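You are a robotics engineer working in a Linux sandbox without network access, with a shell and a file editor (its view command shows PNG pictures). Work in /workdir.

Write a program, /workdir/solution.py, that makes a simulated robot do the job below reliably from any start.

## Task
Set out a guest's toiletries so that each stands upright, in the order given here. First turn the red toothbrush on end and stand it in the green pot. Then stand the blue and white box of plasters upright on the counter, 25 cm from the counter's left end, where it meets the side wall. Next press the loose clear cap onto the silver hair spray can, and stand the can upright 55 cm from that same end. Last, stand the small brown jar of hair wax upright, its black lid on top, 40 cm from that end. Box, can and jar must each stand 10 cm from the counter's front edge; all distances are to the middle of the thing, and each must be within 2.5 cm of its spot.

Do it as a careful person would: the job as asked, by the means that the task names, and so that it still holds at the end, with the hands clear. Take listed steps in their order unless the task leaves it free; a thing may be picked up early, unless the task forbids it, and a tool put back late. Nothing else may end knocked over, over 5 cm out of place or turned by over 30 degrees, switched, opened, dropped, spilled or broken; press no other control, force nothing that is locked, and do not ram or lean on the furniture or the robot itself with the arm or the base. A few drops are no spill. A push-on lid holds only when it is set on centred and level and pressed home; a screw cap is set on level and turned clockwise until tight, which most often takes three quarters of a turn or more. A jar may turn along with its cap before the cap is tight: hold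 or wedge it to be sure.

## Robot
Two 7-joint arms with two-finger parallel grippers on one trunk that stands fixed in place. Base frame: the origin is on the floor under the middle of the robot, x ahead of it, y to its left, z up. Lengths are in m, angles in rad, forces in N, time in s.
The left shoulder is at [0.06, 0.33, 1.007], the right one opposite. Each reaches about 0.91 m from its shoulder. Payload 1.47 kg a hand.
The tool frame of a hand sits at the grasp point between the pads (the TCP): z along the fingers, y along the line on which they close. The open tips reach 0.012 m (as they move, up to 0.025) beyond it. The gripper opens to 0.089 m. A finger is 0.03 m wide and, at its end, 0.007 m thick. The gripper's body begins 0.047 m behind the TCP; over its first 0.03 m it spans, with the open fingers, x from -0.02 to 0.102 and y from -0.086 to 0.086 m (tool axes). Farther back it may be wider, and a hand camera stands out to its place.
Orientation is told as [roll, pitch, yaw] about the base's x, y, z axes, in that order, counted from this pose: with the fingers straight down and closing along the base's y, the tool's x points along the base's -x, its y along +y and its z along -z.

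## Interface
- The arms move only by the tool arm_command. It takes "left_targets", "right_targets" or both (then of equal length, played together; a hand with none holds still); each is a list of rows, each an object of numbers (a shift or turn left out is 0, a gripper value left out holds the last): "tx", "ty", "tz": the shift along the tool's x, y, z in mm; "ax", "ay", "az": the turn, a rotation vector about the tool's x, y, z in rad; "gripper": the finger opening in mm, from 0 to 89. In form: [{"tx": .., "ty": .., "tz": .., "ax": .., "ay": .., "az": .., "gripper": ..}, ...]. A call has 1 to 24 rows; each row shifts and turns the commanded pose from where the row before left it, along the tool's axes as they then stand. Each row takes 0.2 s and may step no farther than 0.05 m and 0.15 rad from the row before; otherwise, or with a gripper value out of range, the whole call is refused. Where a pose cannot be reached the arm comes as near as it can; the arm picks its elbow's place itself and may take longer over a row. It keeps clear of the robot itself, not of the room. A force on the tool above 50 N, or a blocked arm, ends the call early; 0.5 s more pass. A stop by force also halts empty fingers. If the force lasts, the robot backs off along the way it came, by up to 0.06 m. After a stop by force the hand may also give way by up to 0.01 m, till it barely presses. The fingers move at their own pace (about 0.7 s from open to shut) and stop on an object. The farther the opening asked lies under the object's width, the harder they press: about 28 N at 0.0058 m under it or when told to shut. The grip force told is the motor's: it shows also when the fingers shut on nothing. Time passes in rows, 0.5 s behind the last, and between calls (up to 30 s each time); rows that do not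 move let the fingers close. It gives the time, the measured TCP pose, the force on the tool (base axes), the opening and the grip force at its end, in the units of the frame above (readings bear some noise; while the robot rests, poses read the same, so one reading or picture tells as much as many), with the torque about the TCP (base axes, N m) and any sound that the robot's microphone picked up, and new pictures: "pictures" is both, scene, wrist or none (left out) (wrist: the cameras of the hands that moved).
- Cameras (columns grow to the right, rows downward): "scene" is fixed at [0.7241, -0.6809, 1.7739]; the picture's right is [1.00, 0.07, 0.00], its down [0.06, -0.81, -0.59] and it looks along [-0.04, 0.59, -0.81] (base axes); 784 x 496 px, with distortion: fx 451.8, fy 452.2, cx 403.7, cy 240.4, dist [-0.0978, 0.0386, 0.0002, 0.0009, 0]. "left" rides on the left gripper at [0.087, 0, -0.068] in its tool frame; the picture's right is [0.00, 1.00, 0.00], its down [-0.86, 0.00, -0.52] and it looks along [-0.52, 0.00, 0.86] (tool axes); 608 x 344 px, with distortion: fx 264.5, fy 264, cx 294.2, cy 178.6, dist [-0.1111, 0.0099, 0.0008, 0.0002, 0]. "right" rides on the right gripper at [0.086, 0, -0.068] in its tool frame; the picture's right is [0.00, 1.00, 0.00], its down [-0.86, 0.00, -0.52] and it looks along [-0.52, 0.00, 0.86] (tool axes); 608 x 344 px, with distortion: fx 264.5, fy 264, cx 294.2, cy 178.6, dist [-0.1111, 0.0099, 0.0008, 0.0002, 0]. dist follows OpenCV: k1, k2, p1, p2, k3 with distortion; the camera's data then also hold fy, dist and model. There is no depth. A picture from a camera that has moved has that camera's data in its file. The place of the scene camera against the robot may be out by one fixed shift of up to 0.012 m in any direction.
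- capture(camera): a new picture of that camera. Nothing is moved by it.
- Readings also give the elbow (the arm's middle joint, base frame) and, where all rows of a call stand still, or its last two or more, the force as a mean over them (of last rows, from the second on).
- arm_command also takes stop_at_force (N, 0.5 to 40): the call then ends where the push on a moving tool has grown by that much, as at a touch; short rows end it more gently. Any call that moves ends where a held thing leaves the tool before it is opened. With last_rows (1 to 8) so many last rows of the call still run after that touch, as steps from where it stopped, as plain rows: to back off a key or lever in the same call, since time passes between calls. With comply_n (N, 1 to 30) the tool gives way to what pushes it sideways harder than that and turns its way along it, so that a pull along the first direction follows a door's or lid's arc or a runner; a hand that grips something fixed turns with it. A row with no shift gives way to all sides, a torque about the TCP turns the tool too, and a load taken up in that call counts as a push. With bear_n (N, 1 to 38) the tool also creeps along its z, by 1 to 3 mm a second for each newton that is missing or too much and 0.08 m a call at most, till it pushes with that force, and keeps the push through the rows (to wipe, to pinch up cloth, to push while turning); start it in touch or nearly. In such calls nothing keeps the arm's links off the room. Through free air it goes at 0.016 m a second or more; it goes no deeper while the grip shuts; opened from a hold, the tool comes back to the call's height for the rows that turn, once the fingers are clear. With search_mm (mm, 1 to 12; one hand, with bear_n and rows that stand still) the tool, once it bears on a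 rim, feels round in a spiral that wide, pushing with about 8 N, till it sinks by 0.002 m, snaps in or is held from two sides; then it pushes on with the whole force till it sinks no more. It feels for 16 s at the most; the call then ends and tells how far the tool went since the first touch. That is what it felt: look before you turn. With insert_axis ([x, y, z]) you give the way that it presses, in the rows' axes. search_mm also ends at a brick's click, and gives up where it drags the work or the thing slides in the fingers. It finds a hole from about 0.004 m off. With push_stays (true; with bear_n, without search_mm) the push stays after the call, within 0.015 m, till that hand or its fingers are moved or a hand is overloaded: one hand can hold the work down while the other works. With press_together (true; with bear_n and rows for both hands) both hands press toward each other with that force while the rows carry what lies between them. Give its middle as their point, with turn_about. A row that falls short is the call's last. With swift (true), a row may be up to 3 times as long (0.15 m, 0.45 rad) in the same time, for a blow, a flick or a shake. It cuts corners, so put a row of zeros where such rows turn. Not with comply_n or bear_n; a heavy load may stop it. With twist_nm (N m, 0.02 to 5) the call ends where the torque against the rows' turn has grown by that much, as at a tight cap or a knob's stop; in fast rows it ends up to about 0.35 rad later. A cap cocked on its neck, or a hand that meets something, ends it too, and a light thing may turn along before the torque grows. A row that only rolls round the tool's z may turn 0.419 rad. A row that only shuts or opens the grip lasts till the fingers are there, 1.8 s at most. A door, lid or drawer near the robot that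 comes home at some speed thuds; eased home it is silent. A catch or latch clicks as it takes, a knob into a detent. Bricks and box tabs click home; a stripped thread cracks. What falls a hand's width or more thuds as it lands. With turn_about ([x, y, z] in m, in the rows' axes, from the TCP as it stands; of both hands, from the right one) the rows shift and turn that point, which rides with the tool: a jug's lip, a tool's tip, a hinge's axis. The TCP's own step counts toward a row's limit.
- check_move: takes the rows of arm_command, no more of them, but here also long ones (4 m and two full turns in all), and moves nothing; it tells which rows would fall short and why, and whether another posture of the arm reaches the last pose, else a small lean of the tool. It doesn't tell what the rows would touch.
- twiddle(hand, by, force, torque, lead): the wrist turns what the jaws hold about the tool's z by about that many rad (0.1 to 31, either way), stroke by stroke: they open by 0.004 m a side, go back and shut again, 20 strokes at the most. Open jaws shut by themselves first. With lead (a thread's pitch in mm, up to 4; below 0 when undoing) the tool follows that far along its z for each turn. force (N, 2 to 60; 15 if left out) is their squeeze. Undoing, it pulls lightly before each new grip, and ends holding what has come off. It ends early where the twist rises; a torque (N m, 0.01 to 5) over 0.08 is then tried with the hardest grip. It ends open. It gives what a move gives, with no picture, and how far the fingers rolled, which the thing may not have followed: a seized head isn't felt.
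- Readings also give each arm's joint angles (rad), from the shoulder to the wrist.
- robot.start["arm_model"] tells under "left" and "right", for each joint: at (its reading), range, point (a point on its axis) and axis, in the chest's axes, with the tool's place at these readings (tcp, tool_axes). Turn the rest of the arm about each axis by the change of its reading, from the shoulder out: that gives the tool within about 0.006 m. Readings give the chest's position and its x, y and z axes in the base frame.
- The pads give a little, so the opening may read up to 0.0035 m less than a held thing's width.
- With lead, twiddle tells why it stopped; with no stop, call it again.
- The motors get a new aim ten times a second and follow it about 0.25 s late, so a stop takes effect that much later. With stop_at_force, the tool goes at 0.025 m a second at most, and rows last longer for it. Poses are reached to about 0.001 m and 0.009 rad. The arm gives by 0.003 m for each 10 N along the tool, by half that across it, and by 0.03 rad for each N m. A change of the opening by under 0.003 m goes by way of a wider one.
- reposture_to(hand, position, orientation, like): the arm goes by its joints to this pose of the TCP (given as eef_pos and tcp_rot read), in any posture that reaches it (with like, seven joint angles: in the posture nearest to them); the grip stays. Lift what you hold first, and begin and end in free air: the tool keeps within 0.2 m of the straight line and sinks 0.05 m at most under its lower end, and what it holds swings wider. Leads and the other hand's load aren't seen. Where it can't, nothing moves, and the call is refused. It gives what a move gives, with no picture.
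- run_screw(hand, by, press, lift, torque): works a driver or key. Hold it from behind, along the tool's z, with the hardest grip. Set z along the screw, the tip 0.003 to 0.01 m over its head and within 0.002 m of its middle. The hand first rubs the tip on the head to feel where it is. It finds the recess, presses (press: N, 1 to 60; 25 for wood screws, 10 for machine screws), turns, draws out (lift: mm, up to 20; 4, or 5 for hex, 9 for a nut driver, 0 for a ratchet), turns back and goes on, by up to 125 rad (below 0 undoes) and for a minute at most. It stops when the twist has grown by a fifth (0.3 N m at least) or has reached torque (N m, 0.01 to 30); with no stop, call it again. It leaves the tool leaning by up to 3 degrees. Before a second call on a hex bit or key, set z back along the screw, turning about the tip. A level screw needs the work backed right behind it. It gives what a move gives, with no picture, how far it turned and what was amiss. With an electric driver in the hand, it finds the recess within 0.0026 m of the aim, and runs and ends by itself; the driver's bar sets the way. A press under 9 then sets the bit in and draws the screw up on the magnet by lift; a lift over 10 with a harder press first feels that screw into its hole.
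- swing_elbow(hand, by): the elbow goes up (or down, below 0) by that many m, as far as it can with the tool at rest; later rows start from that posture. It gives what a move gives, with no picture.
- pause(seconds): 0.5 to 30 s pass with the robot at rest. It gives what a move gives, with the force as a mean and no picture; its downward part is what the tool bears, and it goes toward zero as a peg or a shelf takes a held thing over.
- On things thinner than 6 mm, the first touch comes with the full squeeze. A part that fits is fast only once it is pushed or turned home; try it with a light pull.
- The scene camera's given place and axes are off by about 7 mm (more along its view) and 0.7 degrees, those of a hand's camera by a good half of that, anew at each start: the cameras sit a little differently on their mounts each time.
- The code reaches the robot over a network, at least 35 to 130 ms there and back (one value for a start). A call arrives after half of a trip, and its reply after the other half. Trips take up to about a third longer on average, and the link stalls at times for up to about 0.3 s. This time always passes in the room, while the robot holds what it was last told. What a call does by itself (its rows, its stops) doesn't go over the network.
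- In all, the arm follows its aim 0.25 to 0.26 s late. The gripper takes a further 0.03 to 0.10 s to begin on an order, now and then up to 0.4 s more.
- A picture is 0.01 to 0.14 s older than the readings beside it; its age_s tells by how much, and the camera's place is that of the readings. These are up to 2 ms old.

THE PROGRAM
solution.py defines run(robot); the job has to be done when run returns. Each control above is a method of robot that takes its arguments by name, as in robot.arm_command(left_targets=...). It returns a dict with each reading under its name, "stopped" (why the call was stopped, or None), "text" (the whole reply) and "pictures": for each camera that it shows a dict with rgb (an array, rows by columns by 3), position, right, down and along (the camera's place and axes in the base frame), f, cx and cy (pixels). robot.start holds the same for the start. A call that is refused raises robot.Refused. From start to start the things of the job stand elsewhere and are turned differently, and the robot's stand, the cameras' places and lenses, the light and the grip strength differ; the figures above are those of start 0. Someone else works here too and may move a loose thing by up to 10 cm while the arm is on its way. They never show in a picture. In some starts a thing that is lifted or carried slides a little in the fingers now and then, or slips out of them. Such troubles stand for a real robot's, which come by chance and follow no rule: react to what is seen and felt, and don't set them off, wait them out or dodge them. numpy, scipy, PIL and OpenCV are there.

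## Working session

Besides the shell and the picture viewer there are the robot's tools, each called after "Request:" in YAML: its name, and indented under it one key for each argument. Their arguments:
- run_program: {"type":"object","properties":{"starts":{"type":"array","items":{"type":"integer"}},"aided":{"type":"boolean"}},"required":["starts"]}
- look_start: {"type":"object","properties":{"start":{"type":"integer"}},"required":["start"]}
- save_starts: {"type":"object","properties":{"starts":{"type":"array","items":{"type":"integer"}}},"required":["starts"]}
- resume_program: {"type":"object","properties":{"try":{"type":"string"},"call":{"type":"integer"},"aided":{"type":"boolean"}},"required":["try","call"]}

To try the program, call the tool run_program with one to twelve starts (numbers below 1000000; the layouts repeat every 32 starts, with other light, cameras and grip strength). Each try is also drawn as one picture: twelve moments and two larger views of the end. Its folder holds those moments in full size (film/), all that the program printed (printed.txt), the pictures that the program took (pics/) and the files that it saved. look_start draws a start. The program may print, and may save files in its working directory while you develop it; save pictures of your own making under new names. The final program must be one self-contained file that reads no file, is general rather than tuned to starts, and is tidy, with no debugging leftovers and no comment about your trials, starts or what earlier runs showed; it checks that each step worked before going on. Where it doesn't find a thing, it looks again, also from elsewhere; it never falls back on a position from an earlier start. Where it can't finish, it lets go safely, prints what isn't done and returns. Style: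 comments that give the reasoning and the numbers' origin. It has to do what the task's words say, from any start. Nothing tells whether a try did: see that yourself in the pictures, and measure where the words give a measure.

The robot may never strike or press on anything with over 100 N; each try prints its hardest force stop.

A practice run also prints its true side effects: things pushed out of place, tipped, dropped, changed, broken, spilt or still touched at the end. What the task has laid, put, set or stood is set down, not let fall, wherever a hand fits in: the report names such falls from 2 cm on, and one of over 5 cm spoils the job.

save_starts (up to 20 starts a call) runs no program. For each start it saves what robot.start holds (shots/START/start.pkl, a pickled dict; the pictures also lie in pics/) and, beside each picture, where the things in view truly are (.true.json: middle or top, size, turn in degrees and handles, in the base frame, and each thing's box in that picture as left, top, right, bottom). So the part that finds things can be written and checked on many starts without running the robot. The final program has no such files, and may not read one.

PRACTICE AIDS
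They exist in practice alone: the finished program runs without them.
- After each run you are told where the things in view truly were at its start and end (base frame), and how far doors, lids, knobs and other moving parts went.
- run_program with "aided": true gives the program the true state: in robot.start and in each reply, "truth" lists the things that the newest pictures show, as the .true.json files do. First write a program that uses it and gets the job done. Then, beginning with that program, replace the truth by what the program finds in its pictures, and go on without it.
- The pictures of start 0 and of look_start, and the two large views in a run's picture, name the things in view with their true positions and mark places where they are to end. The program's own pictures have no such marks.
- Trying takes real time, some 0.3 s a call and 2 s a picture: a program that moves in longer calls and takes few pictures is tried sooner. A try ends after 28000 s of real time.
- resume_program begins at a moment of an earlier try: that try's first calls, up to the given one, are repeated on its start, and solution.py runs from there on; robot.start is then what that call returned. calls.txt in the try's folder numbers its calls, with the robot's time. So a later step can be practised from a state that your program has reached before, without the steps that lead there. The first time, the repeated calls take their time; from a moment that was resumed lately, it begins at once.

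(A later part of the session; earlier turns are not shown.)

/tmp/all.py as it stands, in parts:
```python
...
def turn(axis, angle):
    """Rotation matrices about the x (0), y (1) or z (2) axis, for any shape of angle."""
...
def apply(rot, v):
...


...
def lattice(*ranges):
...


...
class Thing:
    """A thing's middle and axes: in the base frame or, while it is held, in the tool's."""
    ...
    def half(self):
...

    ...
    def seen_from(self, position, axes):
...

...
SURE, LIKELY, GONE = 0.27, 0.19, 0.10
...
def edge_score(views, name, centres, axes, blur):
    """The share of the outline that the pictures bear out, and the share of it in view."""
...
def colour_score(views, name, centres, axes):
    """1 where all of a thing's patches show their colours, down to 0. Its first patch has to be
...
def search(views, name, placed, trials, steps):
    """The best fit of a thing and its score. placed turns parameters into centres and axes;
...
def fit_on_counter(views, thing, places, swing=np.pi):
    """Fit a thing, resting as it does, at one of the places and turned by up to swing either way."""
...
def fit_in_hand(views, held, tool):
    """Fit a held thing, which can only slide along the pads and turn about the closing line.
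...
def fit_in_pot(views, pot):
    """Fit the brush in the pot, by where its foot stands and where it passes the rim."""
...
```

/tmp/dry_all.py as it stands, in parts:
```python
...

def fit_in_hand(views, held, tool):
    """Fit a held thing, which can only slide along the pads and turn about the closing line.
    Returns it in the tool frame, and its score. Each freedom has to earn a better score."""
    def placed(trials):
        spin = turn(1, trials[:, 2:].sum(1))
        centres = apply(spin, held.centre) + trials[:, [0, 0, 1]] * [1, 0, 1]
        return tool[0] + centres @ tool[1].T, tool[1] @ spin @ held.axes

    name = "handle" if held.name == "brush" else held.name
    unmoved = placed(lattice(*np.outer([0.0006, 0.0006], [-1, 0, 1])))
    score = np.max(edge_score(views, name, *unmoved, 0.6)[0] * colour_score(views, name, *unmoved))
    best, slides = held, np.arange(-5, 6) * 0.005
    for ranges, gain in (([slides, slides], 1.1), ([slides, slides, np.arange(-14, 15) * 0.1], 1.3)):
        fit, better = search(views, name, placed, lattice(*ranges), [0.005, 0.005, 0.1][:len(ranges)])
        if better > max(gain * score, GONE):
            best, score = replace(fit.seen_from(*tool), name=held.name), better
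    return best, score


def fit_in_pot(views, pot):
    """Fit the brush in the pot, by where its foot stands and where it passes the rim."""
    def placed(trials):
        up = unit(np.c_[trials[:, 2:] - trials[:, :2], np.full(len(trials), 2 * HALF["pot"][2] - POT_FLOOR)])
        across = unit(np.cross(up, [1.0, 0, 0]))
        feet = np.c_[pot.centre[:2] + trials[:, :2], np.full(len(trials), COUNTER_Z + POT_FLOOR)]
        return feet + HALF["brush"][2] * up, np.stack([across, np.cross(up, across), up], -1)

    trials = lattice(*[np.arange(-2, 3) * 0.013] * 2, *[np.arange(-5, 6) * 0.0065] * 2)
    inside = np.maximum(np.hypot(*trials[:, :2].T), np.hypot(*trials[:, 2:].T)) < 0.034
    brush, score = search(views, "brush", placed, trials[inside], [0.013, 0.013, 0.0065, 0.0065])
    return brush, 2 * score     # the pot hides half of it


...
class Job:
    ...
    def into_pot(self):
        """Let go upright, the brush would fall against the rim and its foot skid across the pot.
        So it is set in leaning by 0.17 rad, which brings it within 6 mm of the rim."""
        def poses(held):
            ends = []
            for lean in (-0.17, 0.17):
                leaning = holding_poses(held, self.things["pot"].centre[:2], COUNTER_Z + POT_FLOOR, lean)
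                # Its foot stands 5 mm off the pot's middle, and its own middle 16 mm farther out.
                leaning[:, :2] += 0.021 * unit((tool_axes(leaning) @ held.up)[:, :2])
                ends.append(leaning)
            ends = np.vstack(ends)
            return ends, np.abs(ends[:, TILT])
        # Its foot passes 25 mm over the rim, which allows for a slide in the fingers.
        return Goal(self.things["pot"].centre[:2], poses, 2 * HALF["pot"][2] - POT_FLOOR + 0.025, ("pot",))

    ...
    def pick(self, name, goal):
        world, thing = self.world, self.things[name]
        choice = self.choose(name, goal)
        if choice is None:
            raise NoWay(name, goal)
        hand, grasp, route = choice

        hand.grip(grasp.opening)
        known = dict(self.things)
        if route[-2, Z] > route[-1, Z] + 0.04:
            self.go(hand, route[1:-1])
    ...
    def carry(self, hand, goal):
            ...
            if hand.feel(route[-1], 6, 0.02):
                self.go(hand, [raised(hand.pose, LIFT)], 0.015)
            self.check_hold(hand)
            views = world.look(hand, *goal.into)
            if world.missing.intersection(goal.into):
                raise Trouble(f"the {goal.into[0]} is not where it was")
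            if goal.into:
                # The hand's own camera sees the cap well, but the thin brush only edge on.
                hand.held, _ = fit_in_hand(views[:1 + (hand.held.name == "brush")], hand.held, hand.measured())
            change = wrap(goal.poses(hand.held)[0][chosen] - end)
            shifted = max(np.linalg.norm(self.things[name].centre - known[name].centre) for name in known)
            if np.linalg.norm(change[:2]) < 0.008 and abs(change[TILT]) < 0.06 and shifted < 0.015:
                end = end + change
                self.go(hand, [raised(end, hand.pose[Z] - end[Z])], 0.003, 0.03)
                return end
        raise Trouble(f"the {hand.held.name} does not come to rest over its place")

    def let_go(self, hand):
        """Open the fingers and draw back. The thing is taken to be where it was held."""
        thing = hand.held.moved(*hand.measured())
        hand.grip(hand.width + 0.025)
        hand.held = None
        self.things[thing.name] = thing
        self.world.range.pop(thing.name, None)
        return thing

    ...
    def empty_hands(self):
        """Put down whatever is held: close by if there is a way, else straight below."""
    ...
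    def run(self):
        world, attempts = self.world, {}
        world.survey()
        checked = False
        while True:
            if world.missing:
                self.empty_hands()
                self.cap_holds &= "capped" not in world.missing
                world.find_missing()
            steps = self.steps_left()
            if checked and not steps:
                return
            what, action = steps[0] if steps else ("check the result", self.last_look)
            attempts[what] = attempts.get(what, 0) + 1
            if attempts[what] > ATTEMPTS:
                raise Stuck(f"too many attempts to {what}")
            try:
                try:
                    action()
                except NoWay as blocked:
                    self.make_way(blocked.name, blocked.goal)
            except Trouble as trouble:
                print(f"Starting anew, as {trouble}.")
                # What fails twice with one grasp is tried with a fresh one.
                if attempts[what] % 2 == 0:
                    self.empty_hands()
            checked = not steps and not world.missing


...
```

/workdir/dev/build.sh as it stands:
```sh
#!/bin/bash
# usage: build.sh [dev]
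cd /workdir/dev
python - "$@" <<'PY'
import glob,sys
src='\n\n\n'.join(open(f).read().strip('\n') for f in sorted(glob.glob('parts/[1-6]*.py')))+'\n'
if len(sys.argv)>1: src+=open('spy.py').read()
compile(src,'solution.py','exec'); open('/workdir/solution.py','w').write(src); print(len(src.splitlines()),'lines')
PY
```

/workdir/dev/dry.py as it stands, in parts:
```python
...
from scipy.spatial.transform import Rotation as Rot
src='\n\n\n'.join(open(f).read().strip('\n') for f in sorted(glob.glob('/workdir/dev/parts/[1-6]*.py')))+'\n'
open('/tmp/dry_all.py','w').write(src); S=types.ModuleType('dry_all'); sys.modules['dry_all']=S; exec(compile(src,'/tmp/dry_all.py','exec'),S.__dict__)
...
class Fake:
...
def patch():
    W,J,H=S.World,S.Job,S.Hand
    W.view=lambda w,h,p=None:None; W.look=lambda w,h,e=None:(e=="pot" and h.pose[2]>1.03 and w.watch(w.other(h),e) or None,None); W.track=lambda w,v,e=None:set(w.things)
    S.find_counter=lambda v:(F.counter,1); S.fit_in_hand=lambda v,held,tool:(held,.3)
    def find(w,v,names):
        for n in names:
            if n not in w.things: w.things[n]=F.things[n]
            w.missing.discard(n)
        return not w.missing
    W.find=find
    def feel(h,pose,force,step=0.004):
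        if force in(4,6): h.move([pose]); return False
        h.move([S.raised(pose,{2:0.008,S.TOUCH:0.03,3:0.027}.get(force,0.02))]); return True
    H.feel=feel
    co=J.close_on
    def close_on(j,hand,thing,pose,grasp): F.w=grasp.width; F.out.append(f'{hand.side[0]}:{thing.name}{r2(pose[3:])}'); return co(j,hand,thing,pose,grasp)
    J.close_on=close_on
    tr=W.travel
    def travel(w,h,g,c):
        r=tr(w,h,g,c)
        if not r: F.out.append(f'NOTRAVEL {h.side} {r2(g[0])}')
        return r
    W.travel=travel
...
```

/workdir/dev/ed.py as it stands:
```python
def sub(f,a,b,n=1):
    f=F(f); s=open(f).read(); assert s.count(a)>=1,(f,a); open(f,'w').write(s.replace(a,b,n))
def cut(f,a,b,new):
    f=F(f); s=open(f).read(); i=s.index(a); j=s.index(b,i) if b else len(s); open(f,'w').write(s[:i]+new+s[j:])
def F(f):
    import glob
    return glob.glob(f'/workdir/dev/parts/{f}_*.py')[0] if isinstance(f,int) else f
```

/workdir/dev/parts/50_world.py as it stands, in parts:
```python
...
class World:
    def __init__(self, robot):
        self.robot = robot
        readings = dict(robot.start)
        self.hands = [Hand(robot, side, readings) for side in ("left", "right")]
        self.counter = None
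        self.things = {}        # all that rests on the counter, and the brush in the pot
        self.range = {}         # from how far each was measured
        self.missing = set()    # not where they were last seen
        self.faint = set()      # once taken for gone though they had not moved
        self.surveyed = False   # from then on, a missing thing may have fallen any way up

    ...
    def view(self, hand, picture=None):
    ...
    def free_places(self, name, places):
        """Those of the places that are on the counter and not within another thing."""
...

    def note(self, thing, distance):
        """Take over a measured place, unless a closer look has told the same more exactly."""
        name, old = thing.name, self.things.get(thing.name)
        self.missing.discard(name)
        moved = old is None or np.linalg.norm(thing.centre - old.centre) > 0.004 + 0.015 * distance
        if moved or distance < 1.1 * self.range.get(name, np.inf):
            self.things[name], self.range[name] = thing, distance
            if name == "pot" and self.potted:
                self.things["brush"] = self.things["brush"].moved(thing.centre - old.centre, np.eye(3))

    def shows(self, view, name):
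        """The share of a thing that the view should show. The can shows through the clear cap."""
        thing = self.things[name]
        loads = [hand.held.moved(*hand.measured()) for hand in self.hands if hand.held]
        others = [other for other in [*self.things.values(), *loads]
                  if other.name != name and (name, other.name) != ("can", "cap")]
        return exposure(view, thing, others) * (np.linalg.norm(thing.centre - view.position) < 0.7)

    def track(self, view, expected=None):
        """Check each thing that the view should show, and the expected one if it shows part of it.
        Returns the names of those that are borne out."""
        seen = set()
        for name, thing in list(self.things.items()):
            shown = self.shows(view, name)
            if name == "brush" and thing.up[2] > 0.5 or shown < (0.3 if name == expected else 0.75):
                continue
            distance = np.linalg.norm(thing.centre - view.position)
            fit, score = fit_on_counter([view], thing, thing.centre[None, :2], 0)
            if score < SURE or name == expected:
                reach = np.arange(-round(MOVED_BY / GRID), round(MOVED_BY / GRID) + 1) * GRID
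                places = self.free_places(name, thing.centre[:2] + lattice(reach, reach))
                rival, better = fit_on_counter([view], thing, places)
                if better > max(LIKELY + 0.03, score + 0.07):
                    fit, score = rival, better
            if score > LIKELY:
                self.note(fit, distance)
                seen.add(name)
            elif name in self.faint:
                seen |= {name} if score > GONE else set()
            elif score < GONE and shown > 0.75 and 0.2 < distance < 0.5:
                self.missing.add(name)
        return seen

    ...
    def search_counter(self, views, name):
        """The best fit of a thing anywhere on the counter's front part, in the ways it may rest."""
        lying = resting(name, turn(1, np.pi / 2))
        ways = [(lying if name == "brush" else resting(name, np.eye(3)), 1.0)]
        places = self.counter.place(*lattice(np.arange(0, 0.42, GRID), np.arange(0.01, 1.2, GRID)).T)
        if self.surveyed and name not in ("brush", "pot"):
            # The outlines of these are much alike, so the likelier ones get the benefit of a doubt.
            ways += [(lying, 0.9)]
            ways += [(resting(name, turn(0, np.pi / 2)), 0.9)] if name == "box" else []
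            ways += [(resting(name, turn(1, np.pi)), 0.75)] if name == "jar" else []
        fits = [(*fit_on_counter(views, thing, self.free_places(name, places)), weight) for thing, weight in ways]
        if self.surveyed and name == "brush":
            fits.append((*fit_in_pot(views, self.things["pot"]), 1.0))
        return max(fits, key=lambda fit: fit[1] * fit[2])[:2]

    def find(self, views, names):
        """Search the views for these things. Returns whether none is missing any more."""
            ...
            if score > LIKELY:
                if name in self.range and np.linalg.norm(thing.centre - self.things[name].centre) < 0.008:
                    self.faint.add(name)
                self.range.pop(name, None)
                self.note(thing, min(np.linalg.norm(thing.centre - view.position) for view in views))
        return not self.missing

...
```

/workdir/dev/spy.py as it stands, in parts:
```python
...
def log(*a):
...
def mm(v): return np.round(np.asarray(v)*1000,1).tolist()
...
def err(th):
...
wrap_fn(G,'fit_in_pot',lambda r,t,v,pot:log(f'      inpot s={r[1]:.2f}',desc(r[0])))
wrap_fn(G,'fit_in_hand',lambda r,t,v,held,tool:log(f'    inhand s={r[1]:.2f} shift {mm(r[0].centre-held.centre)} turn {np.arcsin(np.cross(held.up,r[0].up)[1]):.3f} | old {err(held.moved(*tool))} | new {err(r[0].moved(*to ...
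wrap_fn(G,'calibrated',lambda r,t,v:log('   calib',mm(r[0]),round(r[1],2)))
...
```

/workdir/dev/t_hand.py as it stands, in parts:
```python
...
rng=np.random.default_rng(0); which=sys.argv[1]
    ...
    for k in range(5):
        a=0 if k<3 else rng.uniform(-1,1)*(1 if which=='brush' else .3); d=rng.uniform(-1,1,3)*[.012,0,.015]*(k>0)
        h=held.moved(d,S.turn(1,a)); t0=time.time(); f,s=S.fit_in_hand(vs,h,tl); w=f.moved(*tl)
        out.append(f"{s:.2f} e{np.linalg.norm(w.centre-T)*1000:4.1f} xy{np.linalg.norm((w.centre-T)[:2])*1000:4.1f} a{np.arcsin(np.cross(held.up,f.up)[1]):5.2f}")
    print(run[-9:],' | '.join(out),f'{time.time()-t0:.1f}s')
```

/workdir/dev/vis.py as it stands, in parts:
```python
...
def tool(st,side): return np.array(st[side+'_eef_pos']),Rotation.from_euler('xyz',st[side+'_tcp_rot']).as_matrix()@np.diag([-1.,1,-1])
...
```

```bash
cd /workdir/dev; export OMP_NUM_THREADS=1 OPENBLAS_NUM_THREADS=1; cp -r parts parts_014; cat > /tmp/e1.py <<'E'
import sys; sys.path.insert(0,'/workdir/dev')
from ed import *
cut(41,'def fit_in_hand','def fit_in_pot','''def fit_in_hand(views, held, tool):
    """The held cap or brush as the pictures show it, in the tool frame. Between the pads it is
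    most apt to slide along its own axis; the thin brush may also be knocked askew."""
    def placed(trials):
        """From the slide along its axis, the slide across it and the turn about the closing line."""
        spin = turn(1, trials[:, 2])
        centres = apply(spin, held.centre + trials[:, :2] @ [held.up, np.cross(held.up, [0, 1, 0])])
        return tool[0] + centres @ tool[1].T, tool[1] @ spin @ held.axes

    name = "handle" if held.name == "brush" else held.name
    centres, axes = placed(lattice(np.arange(-44, 45) * 0.0005, [0], [0]))
    scores = edge_score(views, name, centres, axes, 0.6)[0]
    if held.name == "brush":    # the cap's colour tells nothing, as the fingers show through it
        scores *= colour_score(views, name, centres, axes)
    best = Thing(name, centres[np.argmax(scores)], axes[0]) if scores.max() > GONE else held.moved(*tool)
    if held.name == "brush":
        slides = np.arange(-5, 6) * 0.005
        askew, score = search(views, name, placed, lattice(slides, slides, np.arange(-14, 15) * 0.1), [0.005, 0.005, 0.1])
        # A camera's error alone can favour a sideways shift by half.
        if score > max(1.6 * scores.max(), SURE):
            best = askew
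    return replace(best.seen_from(*tool), name=held.name)


''')
sub(60,'hand.held, _ = fit_in_hand','hand.held = fit_in_hand')
sub(60,'''            So it is set in leaning by 0.17 rad, which brings it within 6 mm of the rim."""'''.strip(),'''So it is set in leaning by 0.17 rad, which brings it within 3 mm of the rim."""''')
sub(60,"Its foot stands 5 mm off","Its foot stands 7 mm off")
sub(60,"+= 0.021 * unit","+= 0.023 * unit")
sub(60,'''        world, thing = self.world, self.things[name]
        choice = self.choose''','''        self.empty_hands()
        world, thing = self.world, self.things[name]
        choice = self.choose''')
cut(50,'    def note(self','    def shows','''    def note(self, thing, views):
        """Take over a measured place, unless a better look has told the same more exactly."""
        name, old = thing.name, self.things.get(thing.name)
        # An error in a line of sight tells the more, the longer and the flatter that line is.
        rays = np.array([view.position - thing.centre for view in views])
        slant = np.min((rays ** 2).sum(1) / np.maximum(rays[:, Z], 0.05))
        self.missing.discard(name)
        moved = old is None or np.linalg.norm(thing.centre - old.centre) > 0.004 + 0.025 * slant
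        if moved or slant < max(0.3, 1.1 * self.slant.get(name, np.inf)):
            self.things[name], self.slant[name] = thing, slant
            if name == "pot" and self.potted:
                self.things["brush"] = self.things["brush"].moved(thing.centre - old.centre, np.eye(3))

''')
sub(50,"self.range = {}         # from how far each was measured","self.slant = {}         # from how far off and how flatly each was measured")
sub(50,"self.note(fit, distance)","self.note(fit, [view])")
sub(50,"if name in self.range and","if name in self.slant and")
sub(50,'''self.range.pop(name, None)
                self.note(thing, min(np.linalg.norm(thing.centre - view.position) for view in views))''','''self.slant.pop(name, None)
                self.note(thing, views)''')
sub(60,"self.world.range.pop","self.world.slant.pop")
cut(50,'        fits = [(*fit_on_counter(views, thing, self.free','    def find(self','''        places = self.free_places(name, places)
        # So does a place near the last known one, over a chance likeness among the things at the back.
        far = np.zeros(len(places), bool)
        if name in self.things:
            far = np.linalg.norm(places - self.things[name].centre[:2], axis=1) > 0.2
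        fits = [(*fit_on_counter(views, thing, some), weight * doubt) for thing, weight in ways
                for some, doubt in ((places[~far], 1.0), (places[far], 0.75)) if len(some)]
        if self.surveyed and name == "brush":
            fits.append((*fit_in_pot(views, self.things["pot"]), 1.0))
        return max(((thing, score * weight) for thing, score, weight in fits), key=lambda fit: fit[1])

''')
sub('spy.py',"""log(f'    inhand s={r[1]:.2f} shift {mm(r[0].centre-held.centre)} turn {np.arcsin(np.cross(held.up,r[0].up)[1]):.3f} | old {err(held.moved(*tool))} | new {err(r[0].moved(*tool))}'))""","""log(f'    inhand {held.name} shift {mm(r.centre-held.centre)} turn {np.arcsin(np.cross(held.up,r.up)[1]):.3f} | old {err(held.moved(*tool))} | new {err(r.moved(*tool))}'))""")
sub('dry.py',"lambda v,held,tool:(held,.3)","lambda v,held,tool:held")
sub('t_hand.py',"f,s=S.fit_in_hand(vs,h,tl)","f=S.fit_in_hand(vs,h,tl); s=0")
sub('t_hand.py',"d=rng.uniform(-1,1,3)*[.012,0,.015]*(k>0)","d=rng.uniform(-1,1,3)*[.012,0,.015]*(k>2 and which=='brush')+held.up*rng.uniform(-.015,.015)*(k>0)")
sub('t_hand.py',"(1 if which=='brush' else .3)","(1 if which=='brush' else 0)")
sub('t_hand.py','''f"{s:.2f} e{''','''f"e{''')
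E
cd /workdir/dev && python /tmp/e1.py && python t_hand.py cap && python t_hand.py brush
```

```text
2_start41 e 7.1 xy 2.8 a 0.00 | e 7.4 xy 2.8 a 0.00 | e 3.5 xy 2.8 a 0.00 | e 7.5 xy 2.8 a 0.00 | e 3.9 xy 2.8 a 0.00 0.0s
2_start42 e 2.5 xy 1.8 a 0.00 | e 2.5 xy 1.8 a 0.00 | e 2.3 xy 1.8 a 0.00 | e 2.5 xy 1.8 a 0.00 | e 2.3 xy 1.8 a 0.00 0.0s
2_start43 e 0.7 xy 0.3 a 0.00 | e 0.8 xy 0.3 a 0.00 | e 0.7 xy 0.3 a 0.00 | e 0.8 xy 0.3 a 0.00 | e 0.8 xy 0.3 a 0.00 0.0s
2_start44 e 0.7 xy 0.7 a-0.00 | e 0.7 xy 0.7 a-0.00 | e 0.7 xy 0.7 a-0.00 | e 0.7 xy 0.7 a-0.00 | e 0.7 xy 0.7 a-0.00 0.0s
3_start41 e 0.2 xy 0.2 a 0.00 | e 0.4 xy 0.2 a 0.00 | e 0.3 xy 0.2 a 0.00 | e 0.2 xy 0.2 a 0.00 | e 0.2 xy 0.2 a 0.00 0.0s
3_start42 e 0.6 xy 0.5 a 0.00 | e 0.6 xy 0.5 a 0.00 | e 0.6 xy 0.5 a 0.00 | e 0.5 xy 0.5 a 0.00 | e 0.5 xy 0.5 a 0.00 0.0s
3_start45 e 0.5 xy 0.4 a-0.00 | e 0.4 xy 0.4 a-0.00 | e 0.5 xy 0.4 a-0.00 | e 0.5 xy 0.4 a-0.00 | e 0.4 xy 0.4 a-0.00 0.0s
3_start46 e 1.3 xy 0.2 a 0.00 | e 0.9 xy 0.2 a 0.00 | e 1.1 xy 0.2 a 0.00 | e 1.0 xy 0.2 a 0.00 | e 1.0 xy 0.2 a 0.00 0.0s
3_start48 e 0.9 xy 0.8 a 0.00 | e 0.9 xy 0.8 a 0.00 | e 1.0 xy 0.8 a 0.00 | e 1.0 xy 0.8 a 0.00 | e 0.9 xy 0.8 a 0.00 0.0s
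4_start41 e 0.7 xy 0.3 a 0.00 | e 0.6 xy 0.3 a 0.00 | e 0.8 xy 0.3 a 0.00 | e 0.5 xy 0.3 a 0.00 | e 0.7 xy 0.3 a 0.00 0.0s
4_start47 e 1.6 xy 0.7 a-0.00 | e 1.5 xy 0.7 a-0.00 | e 1.4 xy 0.7 a-0.00 | e 1.5 xy 0.7 a-0.00 | e 1.5 xy 0.7 a-0.00 0.0s
4_start49 e 1.5 xy 0.4 a-0.00 | e 2.0 xy 0.4 a-0.00 | e 1.6 xy 0.4 a-0.00 | e 1.8 xy 0.4 a-0.00 | e 1.8 xy 0.4 a-0.00 0.0s
4_start50 e 4.2 xy 0.7 a 0.00 | e 4.1 xy 0.7 a 0.00 | e 4.2 xy 0.7 a 0.00 | e 4.1 xy 0.7 a 0.00 | e 4.1 xy 0.7 a 0.00 0.0s
4_start51 e 0.3 xy 0.3 a 0.00 | e 2.1 xy 0.3 a 0.00 | e13.1 xy 0.3 a 0.00 | e13.7 xy 0.3 a 0.00 | e 9.5 xy 0.3 a 0.00 0.0s
4_start52 e 0.8 xy 0.8 a 0.00 | e 0.8 xy 0.8 a 0.00 | e 0.8 xy 0.8 a 0.00 | e 0.8 xy 0.8 a 0.00 | e 0.8 xy 0.8 a 0.00 0.0s
4_start53 e 0.7 xy 0.4 a 0.00 | e 0.9 xy 0.4 a 0.00 | e 1.1 xy 0.4 a 0.00 | e 1.1 xy 0.4 a 0.00 | e 0.8 xy 0.4 a 0.00 0.0s
4_start54 e 1.2 xy 0.4 a 0.00 | e 1.5 xy 0.4 a 0.00 | e 1.5 xy 0.4 a 0.00 | e 1.4 xy 0.4 a 0.00 | e 1.2 xy 0.4 a 0.00 0.0s
4_start55 e 0.5 xy 0.5 a 0.00 | e 0.5 xy 0.5 a 0.00 | e 0.6 xy 0.5 a 0.00 | e 0.6 xy 0.5 a 0.00 | e 0.5 xy 0.5 a 0.00 0.0s
4_start63 e 1.1 xy 0.9 a-0.00 | e 0.9 xy 0.9 a-0.00 | e 1.1 xy 0.9 a-0.00 | e 1.1 xy 0.9 a-0.00 | e 0.9 xy 0.9 a-0.00 0.0s
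2_start41 e 2.9 xy 2.0 a-0.00 | e 3.2 xy 2.1 a-0.00 | e 2.9 xy 2.1 a-0.00 | e 4.1 xy 2.7 a-0.11 | e12.0 xy 9.9 a 0.05 0.2s
2_start42 e 2.4 xy 2.4 a 0.00 | e 2.4 xy 2.4 a 0.00 | e 2.5 xy 2.4 a 0.00 | e 3.2 xy 3.2 a 0.02 | e 3.3 xy 3.3 a 0.02 0.2s
2_start43 e 4.6 xy 2.5 a-0.00 | e 4.3 xy 2.5 a-0.00 | e 4.6 xy 2.5 a-0.00 | e 7.0 xy 5.2 a 0.01 | e27.7 xy26.9 a 0.54 0.2s
2_start44 e 2.1 xy 1.8 a-0.00 | e 2.2 xy 1.8 a-0.00 | e 2.0 xy 1.8 a-0.00 | e 2.9 xy 2.8 a 0.04 | e 2.9 xy 2.8 a 0.03 0.1s
3_start41 e 2.2 xy 2.0 a 0.00 | e 2.3 xy 2.0 a 0.00 | e 2.3 xy 1.9 a 0.00 | e10.3 xy 8.7 a 0.11 | e10.0 xy 8.4 a 0.12 0.1s
3_start42 e 2.7 xy 2.2 a 0.00 | e 2.3 xy 2.1 a 0.00 | e 1.9 xy 1.8 a 0.00 | e 2.5 xy 2.4 a-0.02 | e 2.5 xy 2.4 a-0.01 0.2s
3_start45 e 1.7 xy 1.6 a-0.00 | e 1.8 xy 1.6 a-0.00 | e 1.7 xy 1.6 a-0.00 | e 1.5 xy 0.8 a 0.01 | e 1.7 xy 1.2 a-0.01 0.2s
3_start46 e 2.6 xy 2.2 a 0.00 | e 2.5 xy 2.3 a 0.00 | e 2.7 xy 2.2 a 0.00 | e 0.5 xy 0.5 a 0.03 | e 0.4 xy 0.4 a 0.02 0.2s
3_start47 e 3.2 xy 1.5 a-0.00 | e 3.5 xy 1.4 a-0.00 | e 3.3 xy 1.4 a-0.00 | e 2.9 xy 0.0 a-0.03 | e 2.8 xy 0.1 a-0.05 0.2s
3_start48 e 3.4 xy 0.8 a 0.00 | e 2.5 xy 1.0 a 0.00 | e 3.1 xy 0.9 a 0.00 | e 4.0 xy 3.7 a 0.03 | e 3.8 xy 3.5 a 0.03 0.1s
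4_start41 e 1.7 xy 1.7 a-0.00 | e 1.6 xy 1.6 a-0.00 | e 1.6 xy 1.6 a-0.00 | e 5.0 xy 4.4 a 0.01 | e 7.5 xy 6.4 a 0.09 0.2s
4_start47 e 1.4 xy 1.4 a-0.00 | e 1.4 xy 1.4 a-0.00 | e 1.4 xy 1.3 a-0.00 | e 2.7 xy 2.7 a 0.02 | e 2.1 xy 2.0 a 0.01 0.2s
4_start49 e 4.6 xy 2.5 a-0.00 | e 4.6 xy 2.5 a-0.00 | e 4.5 xy 2.5 a-0.00 | e 7.4 xy 6.3 a 0.04 | e 7.4 xy 6.3 a 0.03 0.2s
4_start50 e 2.8 xy 1.5 a-0.00 | e 3.2 xy 1.6 a-0.00 | e 2.8 xy 1.5 a-0.00 | e21.2 xy13.0 a 0.37 | e17.6 xy13.4 a-0.31 0.1s
4_start51 e 2.6 xy 1.6 a-0.00 | e 2.7 xy 1.5 a-0.00 | e 2.7 xy 1.5 a-0.00 | e 3.7 xy 3.0 a 0.03 | e 3.7 xy 3.0 a 0.04 0.1s
4_start52 e 1.7 xy 1.2 a 0.00 | e 1.9 xy 1.2 a 0.00 | e 1.7 xy 1.2 a 0.00 | e 4.7 xy 3.9 a 0.00 | e11.6 xy11.6 a 0.15 0.2s
4_start53 e 3.2 xy 0.9 a-0.00 | e 3.5 xy 0.9 a-0.00 | e 3.5 xy 0.9 a-0.00 | e 4.8 xy 4.8 a-0.03 | e 3.9 xy 3.9 a-0.04 0.1s
4_start54 e 1.9 xy 1.8 a 0.00 | e 1.8 xy 1.8 a 0.00 | e 1.8 xy 1.8 a 0.00 | e 3.3 xy 3.3 a 0.03 | e 3.5 xy 3.5 a 0.04 0.1s
4_start55 e 3.0 xy 1.7 a 0.00 | e 3.1 xy 1.7 a 0.00 | e 2.9 xy 1.7 a 0.00 | e42.9 xy32.2 a-0.65 | e 5.9 xy 5.0 a 0.15 0.1s
4_start63 e12.1 xy 0.6 a-0.00 | e12.0 xy 0.6 a-0.00 | e13.3 xy 0.8 a-0.00 | e11.1 xy 2.1 a 0.02 | e10.9 xy 2.0 a 0.02 0.2s
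```

```bash
cd /workdir/dev; grep -l "!! .* moved \[" ../runs/*/log.txt; grep -h "!! .* moved \[" ../runs/*/log.txt | cut -c1-200 | head -20; export OMP_NUM_THREADS=1 OPENBLAS_NUM_THREADS=1; python dry.py 0 7 && ./build.sh dev
```

```text
../runs/006_start0/log.txt
../runs/006_start24/log.txt
../runs/007_start33/log.txt
../runs/007_start34/log.txt
../runs/007_start35/log.txt
../runs/007_start38/log.txt
../runs/007_start39/log.txt
../runs/009_start41/log.txt
../runs/011_start41/log.txt
  !! call 57 t=136.4 hair spray can moved [0.645, -0.111, 0.91] -> [0.555, -0.083, 0.839] tilt 90 yaw -166.0->-108.0 hands [0.19 0.6 ]
  !! call 61 t=141.0 hair spray can moved [0.555, -0.083, 0.839] -> [0.554, -0.087, 0.839] tilt 90 yaw -108.0->-108.0 hands [0.17 0.59]
  !! call 61 t=141.0 hair spray cap moved [0.531, -0.071, 0.99] -> [0.57, 0.029, 0.852] tilt 176 yaw 0.0->-38.0 hands [0.19 0.67]
  !! call 62 t=142.8 hair spray cap moved [0.57, 0.029, 0.852] -> [0.574, 0.041, 0.846] tilt 180 yaw -38.0->-38.0 hands [0.25 0.69]
  !! call 72 t=157.3 hair spray can moved [0.554, -0.087, 0.839] -> [0.551, -0.097, 0.839] tilt 90 yaw -108.0->72.0 hands [0.19 0.58]
  !! call 72 t=157.3 hair spray cap moved [0.581, 0.046, 0.852] -> [0.466, -0.028, 0.842] tilt 90 yaw -37.0->94.0 hands [0.14 0.6 ]
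  !! call 76 t=161.3 hair wax tin moved [0.543, 0.075, 0.859] -> [0.568, 0.065, 0.85] tilt 0 yaw -92.0->-77.0 hands [0.06 0.7 ]
  !! call 21 t=46.4 toothbrush moved [0.6, -0.435, 0.906] -> [0.596, -0.439, 0.905] tilt 65 yaw -59.0->-64.0 hands [0.85 0.07]
  !! call 26 t=51.1 toothbrush moved [0.525, -0.308, 0.917] -> [0.527, -0.286, 0.905] tilt 58 yaw -40.0->83.0 hands [0.69 0.06]
  !! call 26 t=50.4 toothbrush moved [0.509, -0.213, 0.917] -> [0.501, -0.194, 0.905] tilt 57 yaw 90.0->107.0 hands [0.61 0.07]
  !! call 26 t=54.9 toothbrush moved [0.436, -0.203, 0.917] -> [0.419, -0.187, 0.905] tilt 58 yaw 169.0->134.0 hands [0.58 0.07]
  !! call 26 t=52.9 toothbrush moved [0.521, -0.043, 0.917] -> [0.549, -0.037, 0.914] tilt 72 yaw 87.0->12.0 hands [0.51 0.06]
  !! call 26 t=51.1 toothbrush moved [0.644, -0.328, 0.917] -> [0.663, -0.338, 0.905] tilt 58 yaw 27.0->-27.0 hands [0.79 0.07]
[ 77  146.1]   !! toothbrush moved [0.631, -0.349, 1.029] -> [0.56, -0.284, 0.823] tilt 96 yaw 33.0->60.0 hands [0.71 0.25]
[ 38   81.7]   !! toothbrush pot moved [0.617, -0.369, 0.871] -> [0.613, -0.362, 0.866] tilt None yaw -141.0->-141.0 hands [0.45 0.21]
0 ok rows 519 39s r:brush[0.26, 0.17, 0.0] l:box[8.73, -0.17, 0.0] l:cap[7.85, 0.42, 0.0] l:jar[6.81, 0.21, 0.0] 
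7 ok rows 559 16s r:brush[1.17, 0.0, 0.0] l:box[8.73, 0.0, 0.0] l:cap[5.24, 0.0, 0.0] l:jar[3.67, 0.0, 0.0] 
1865 lines
```

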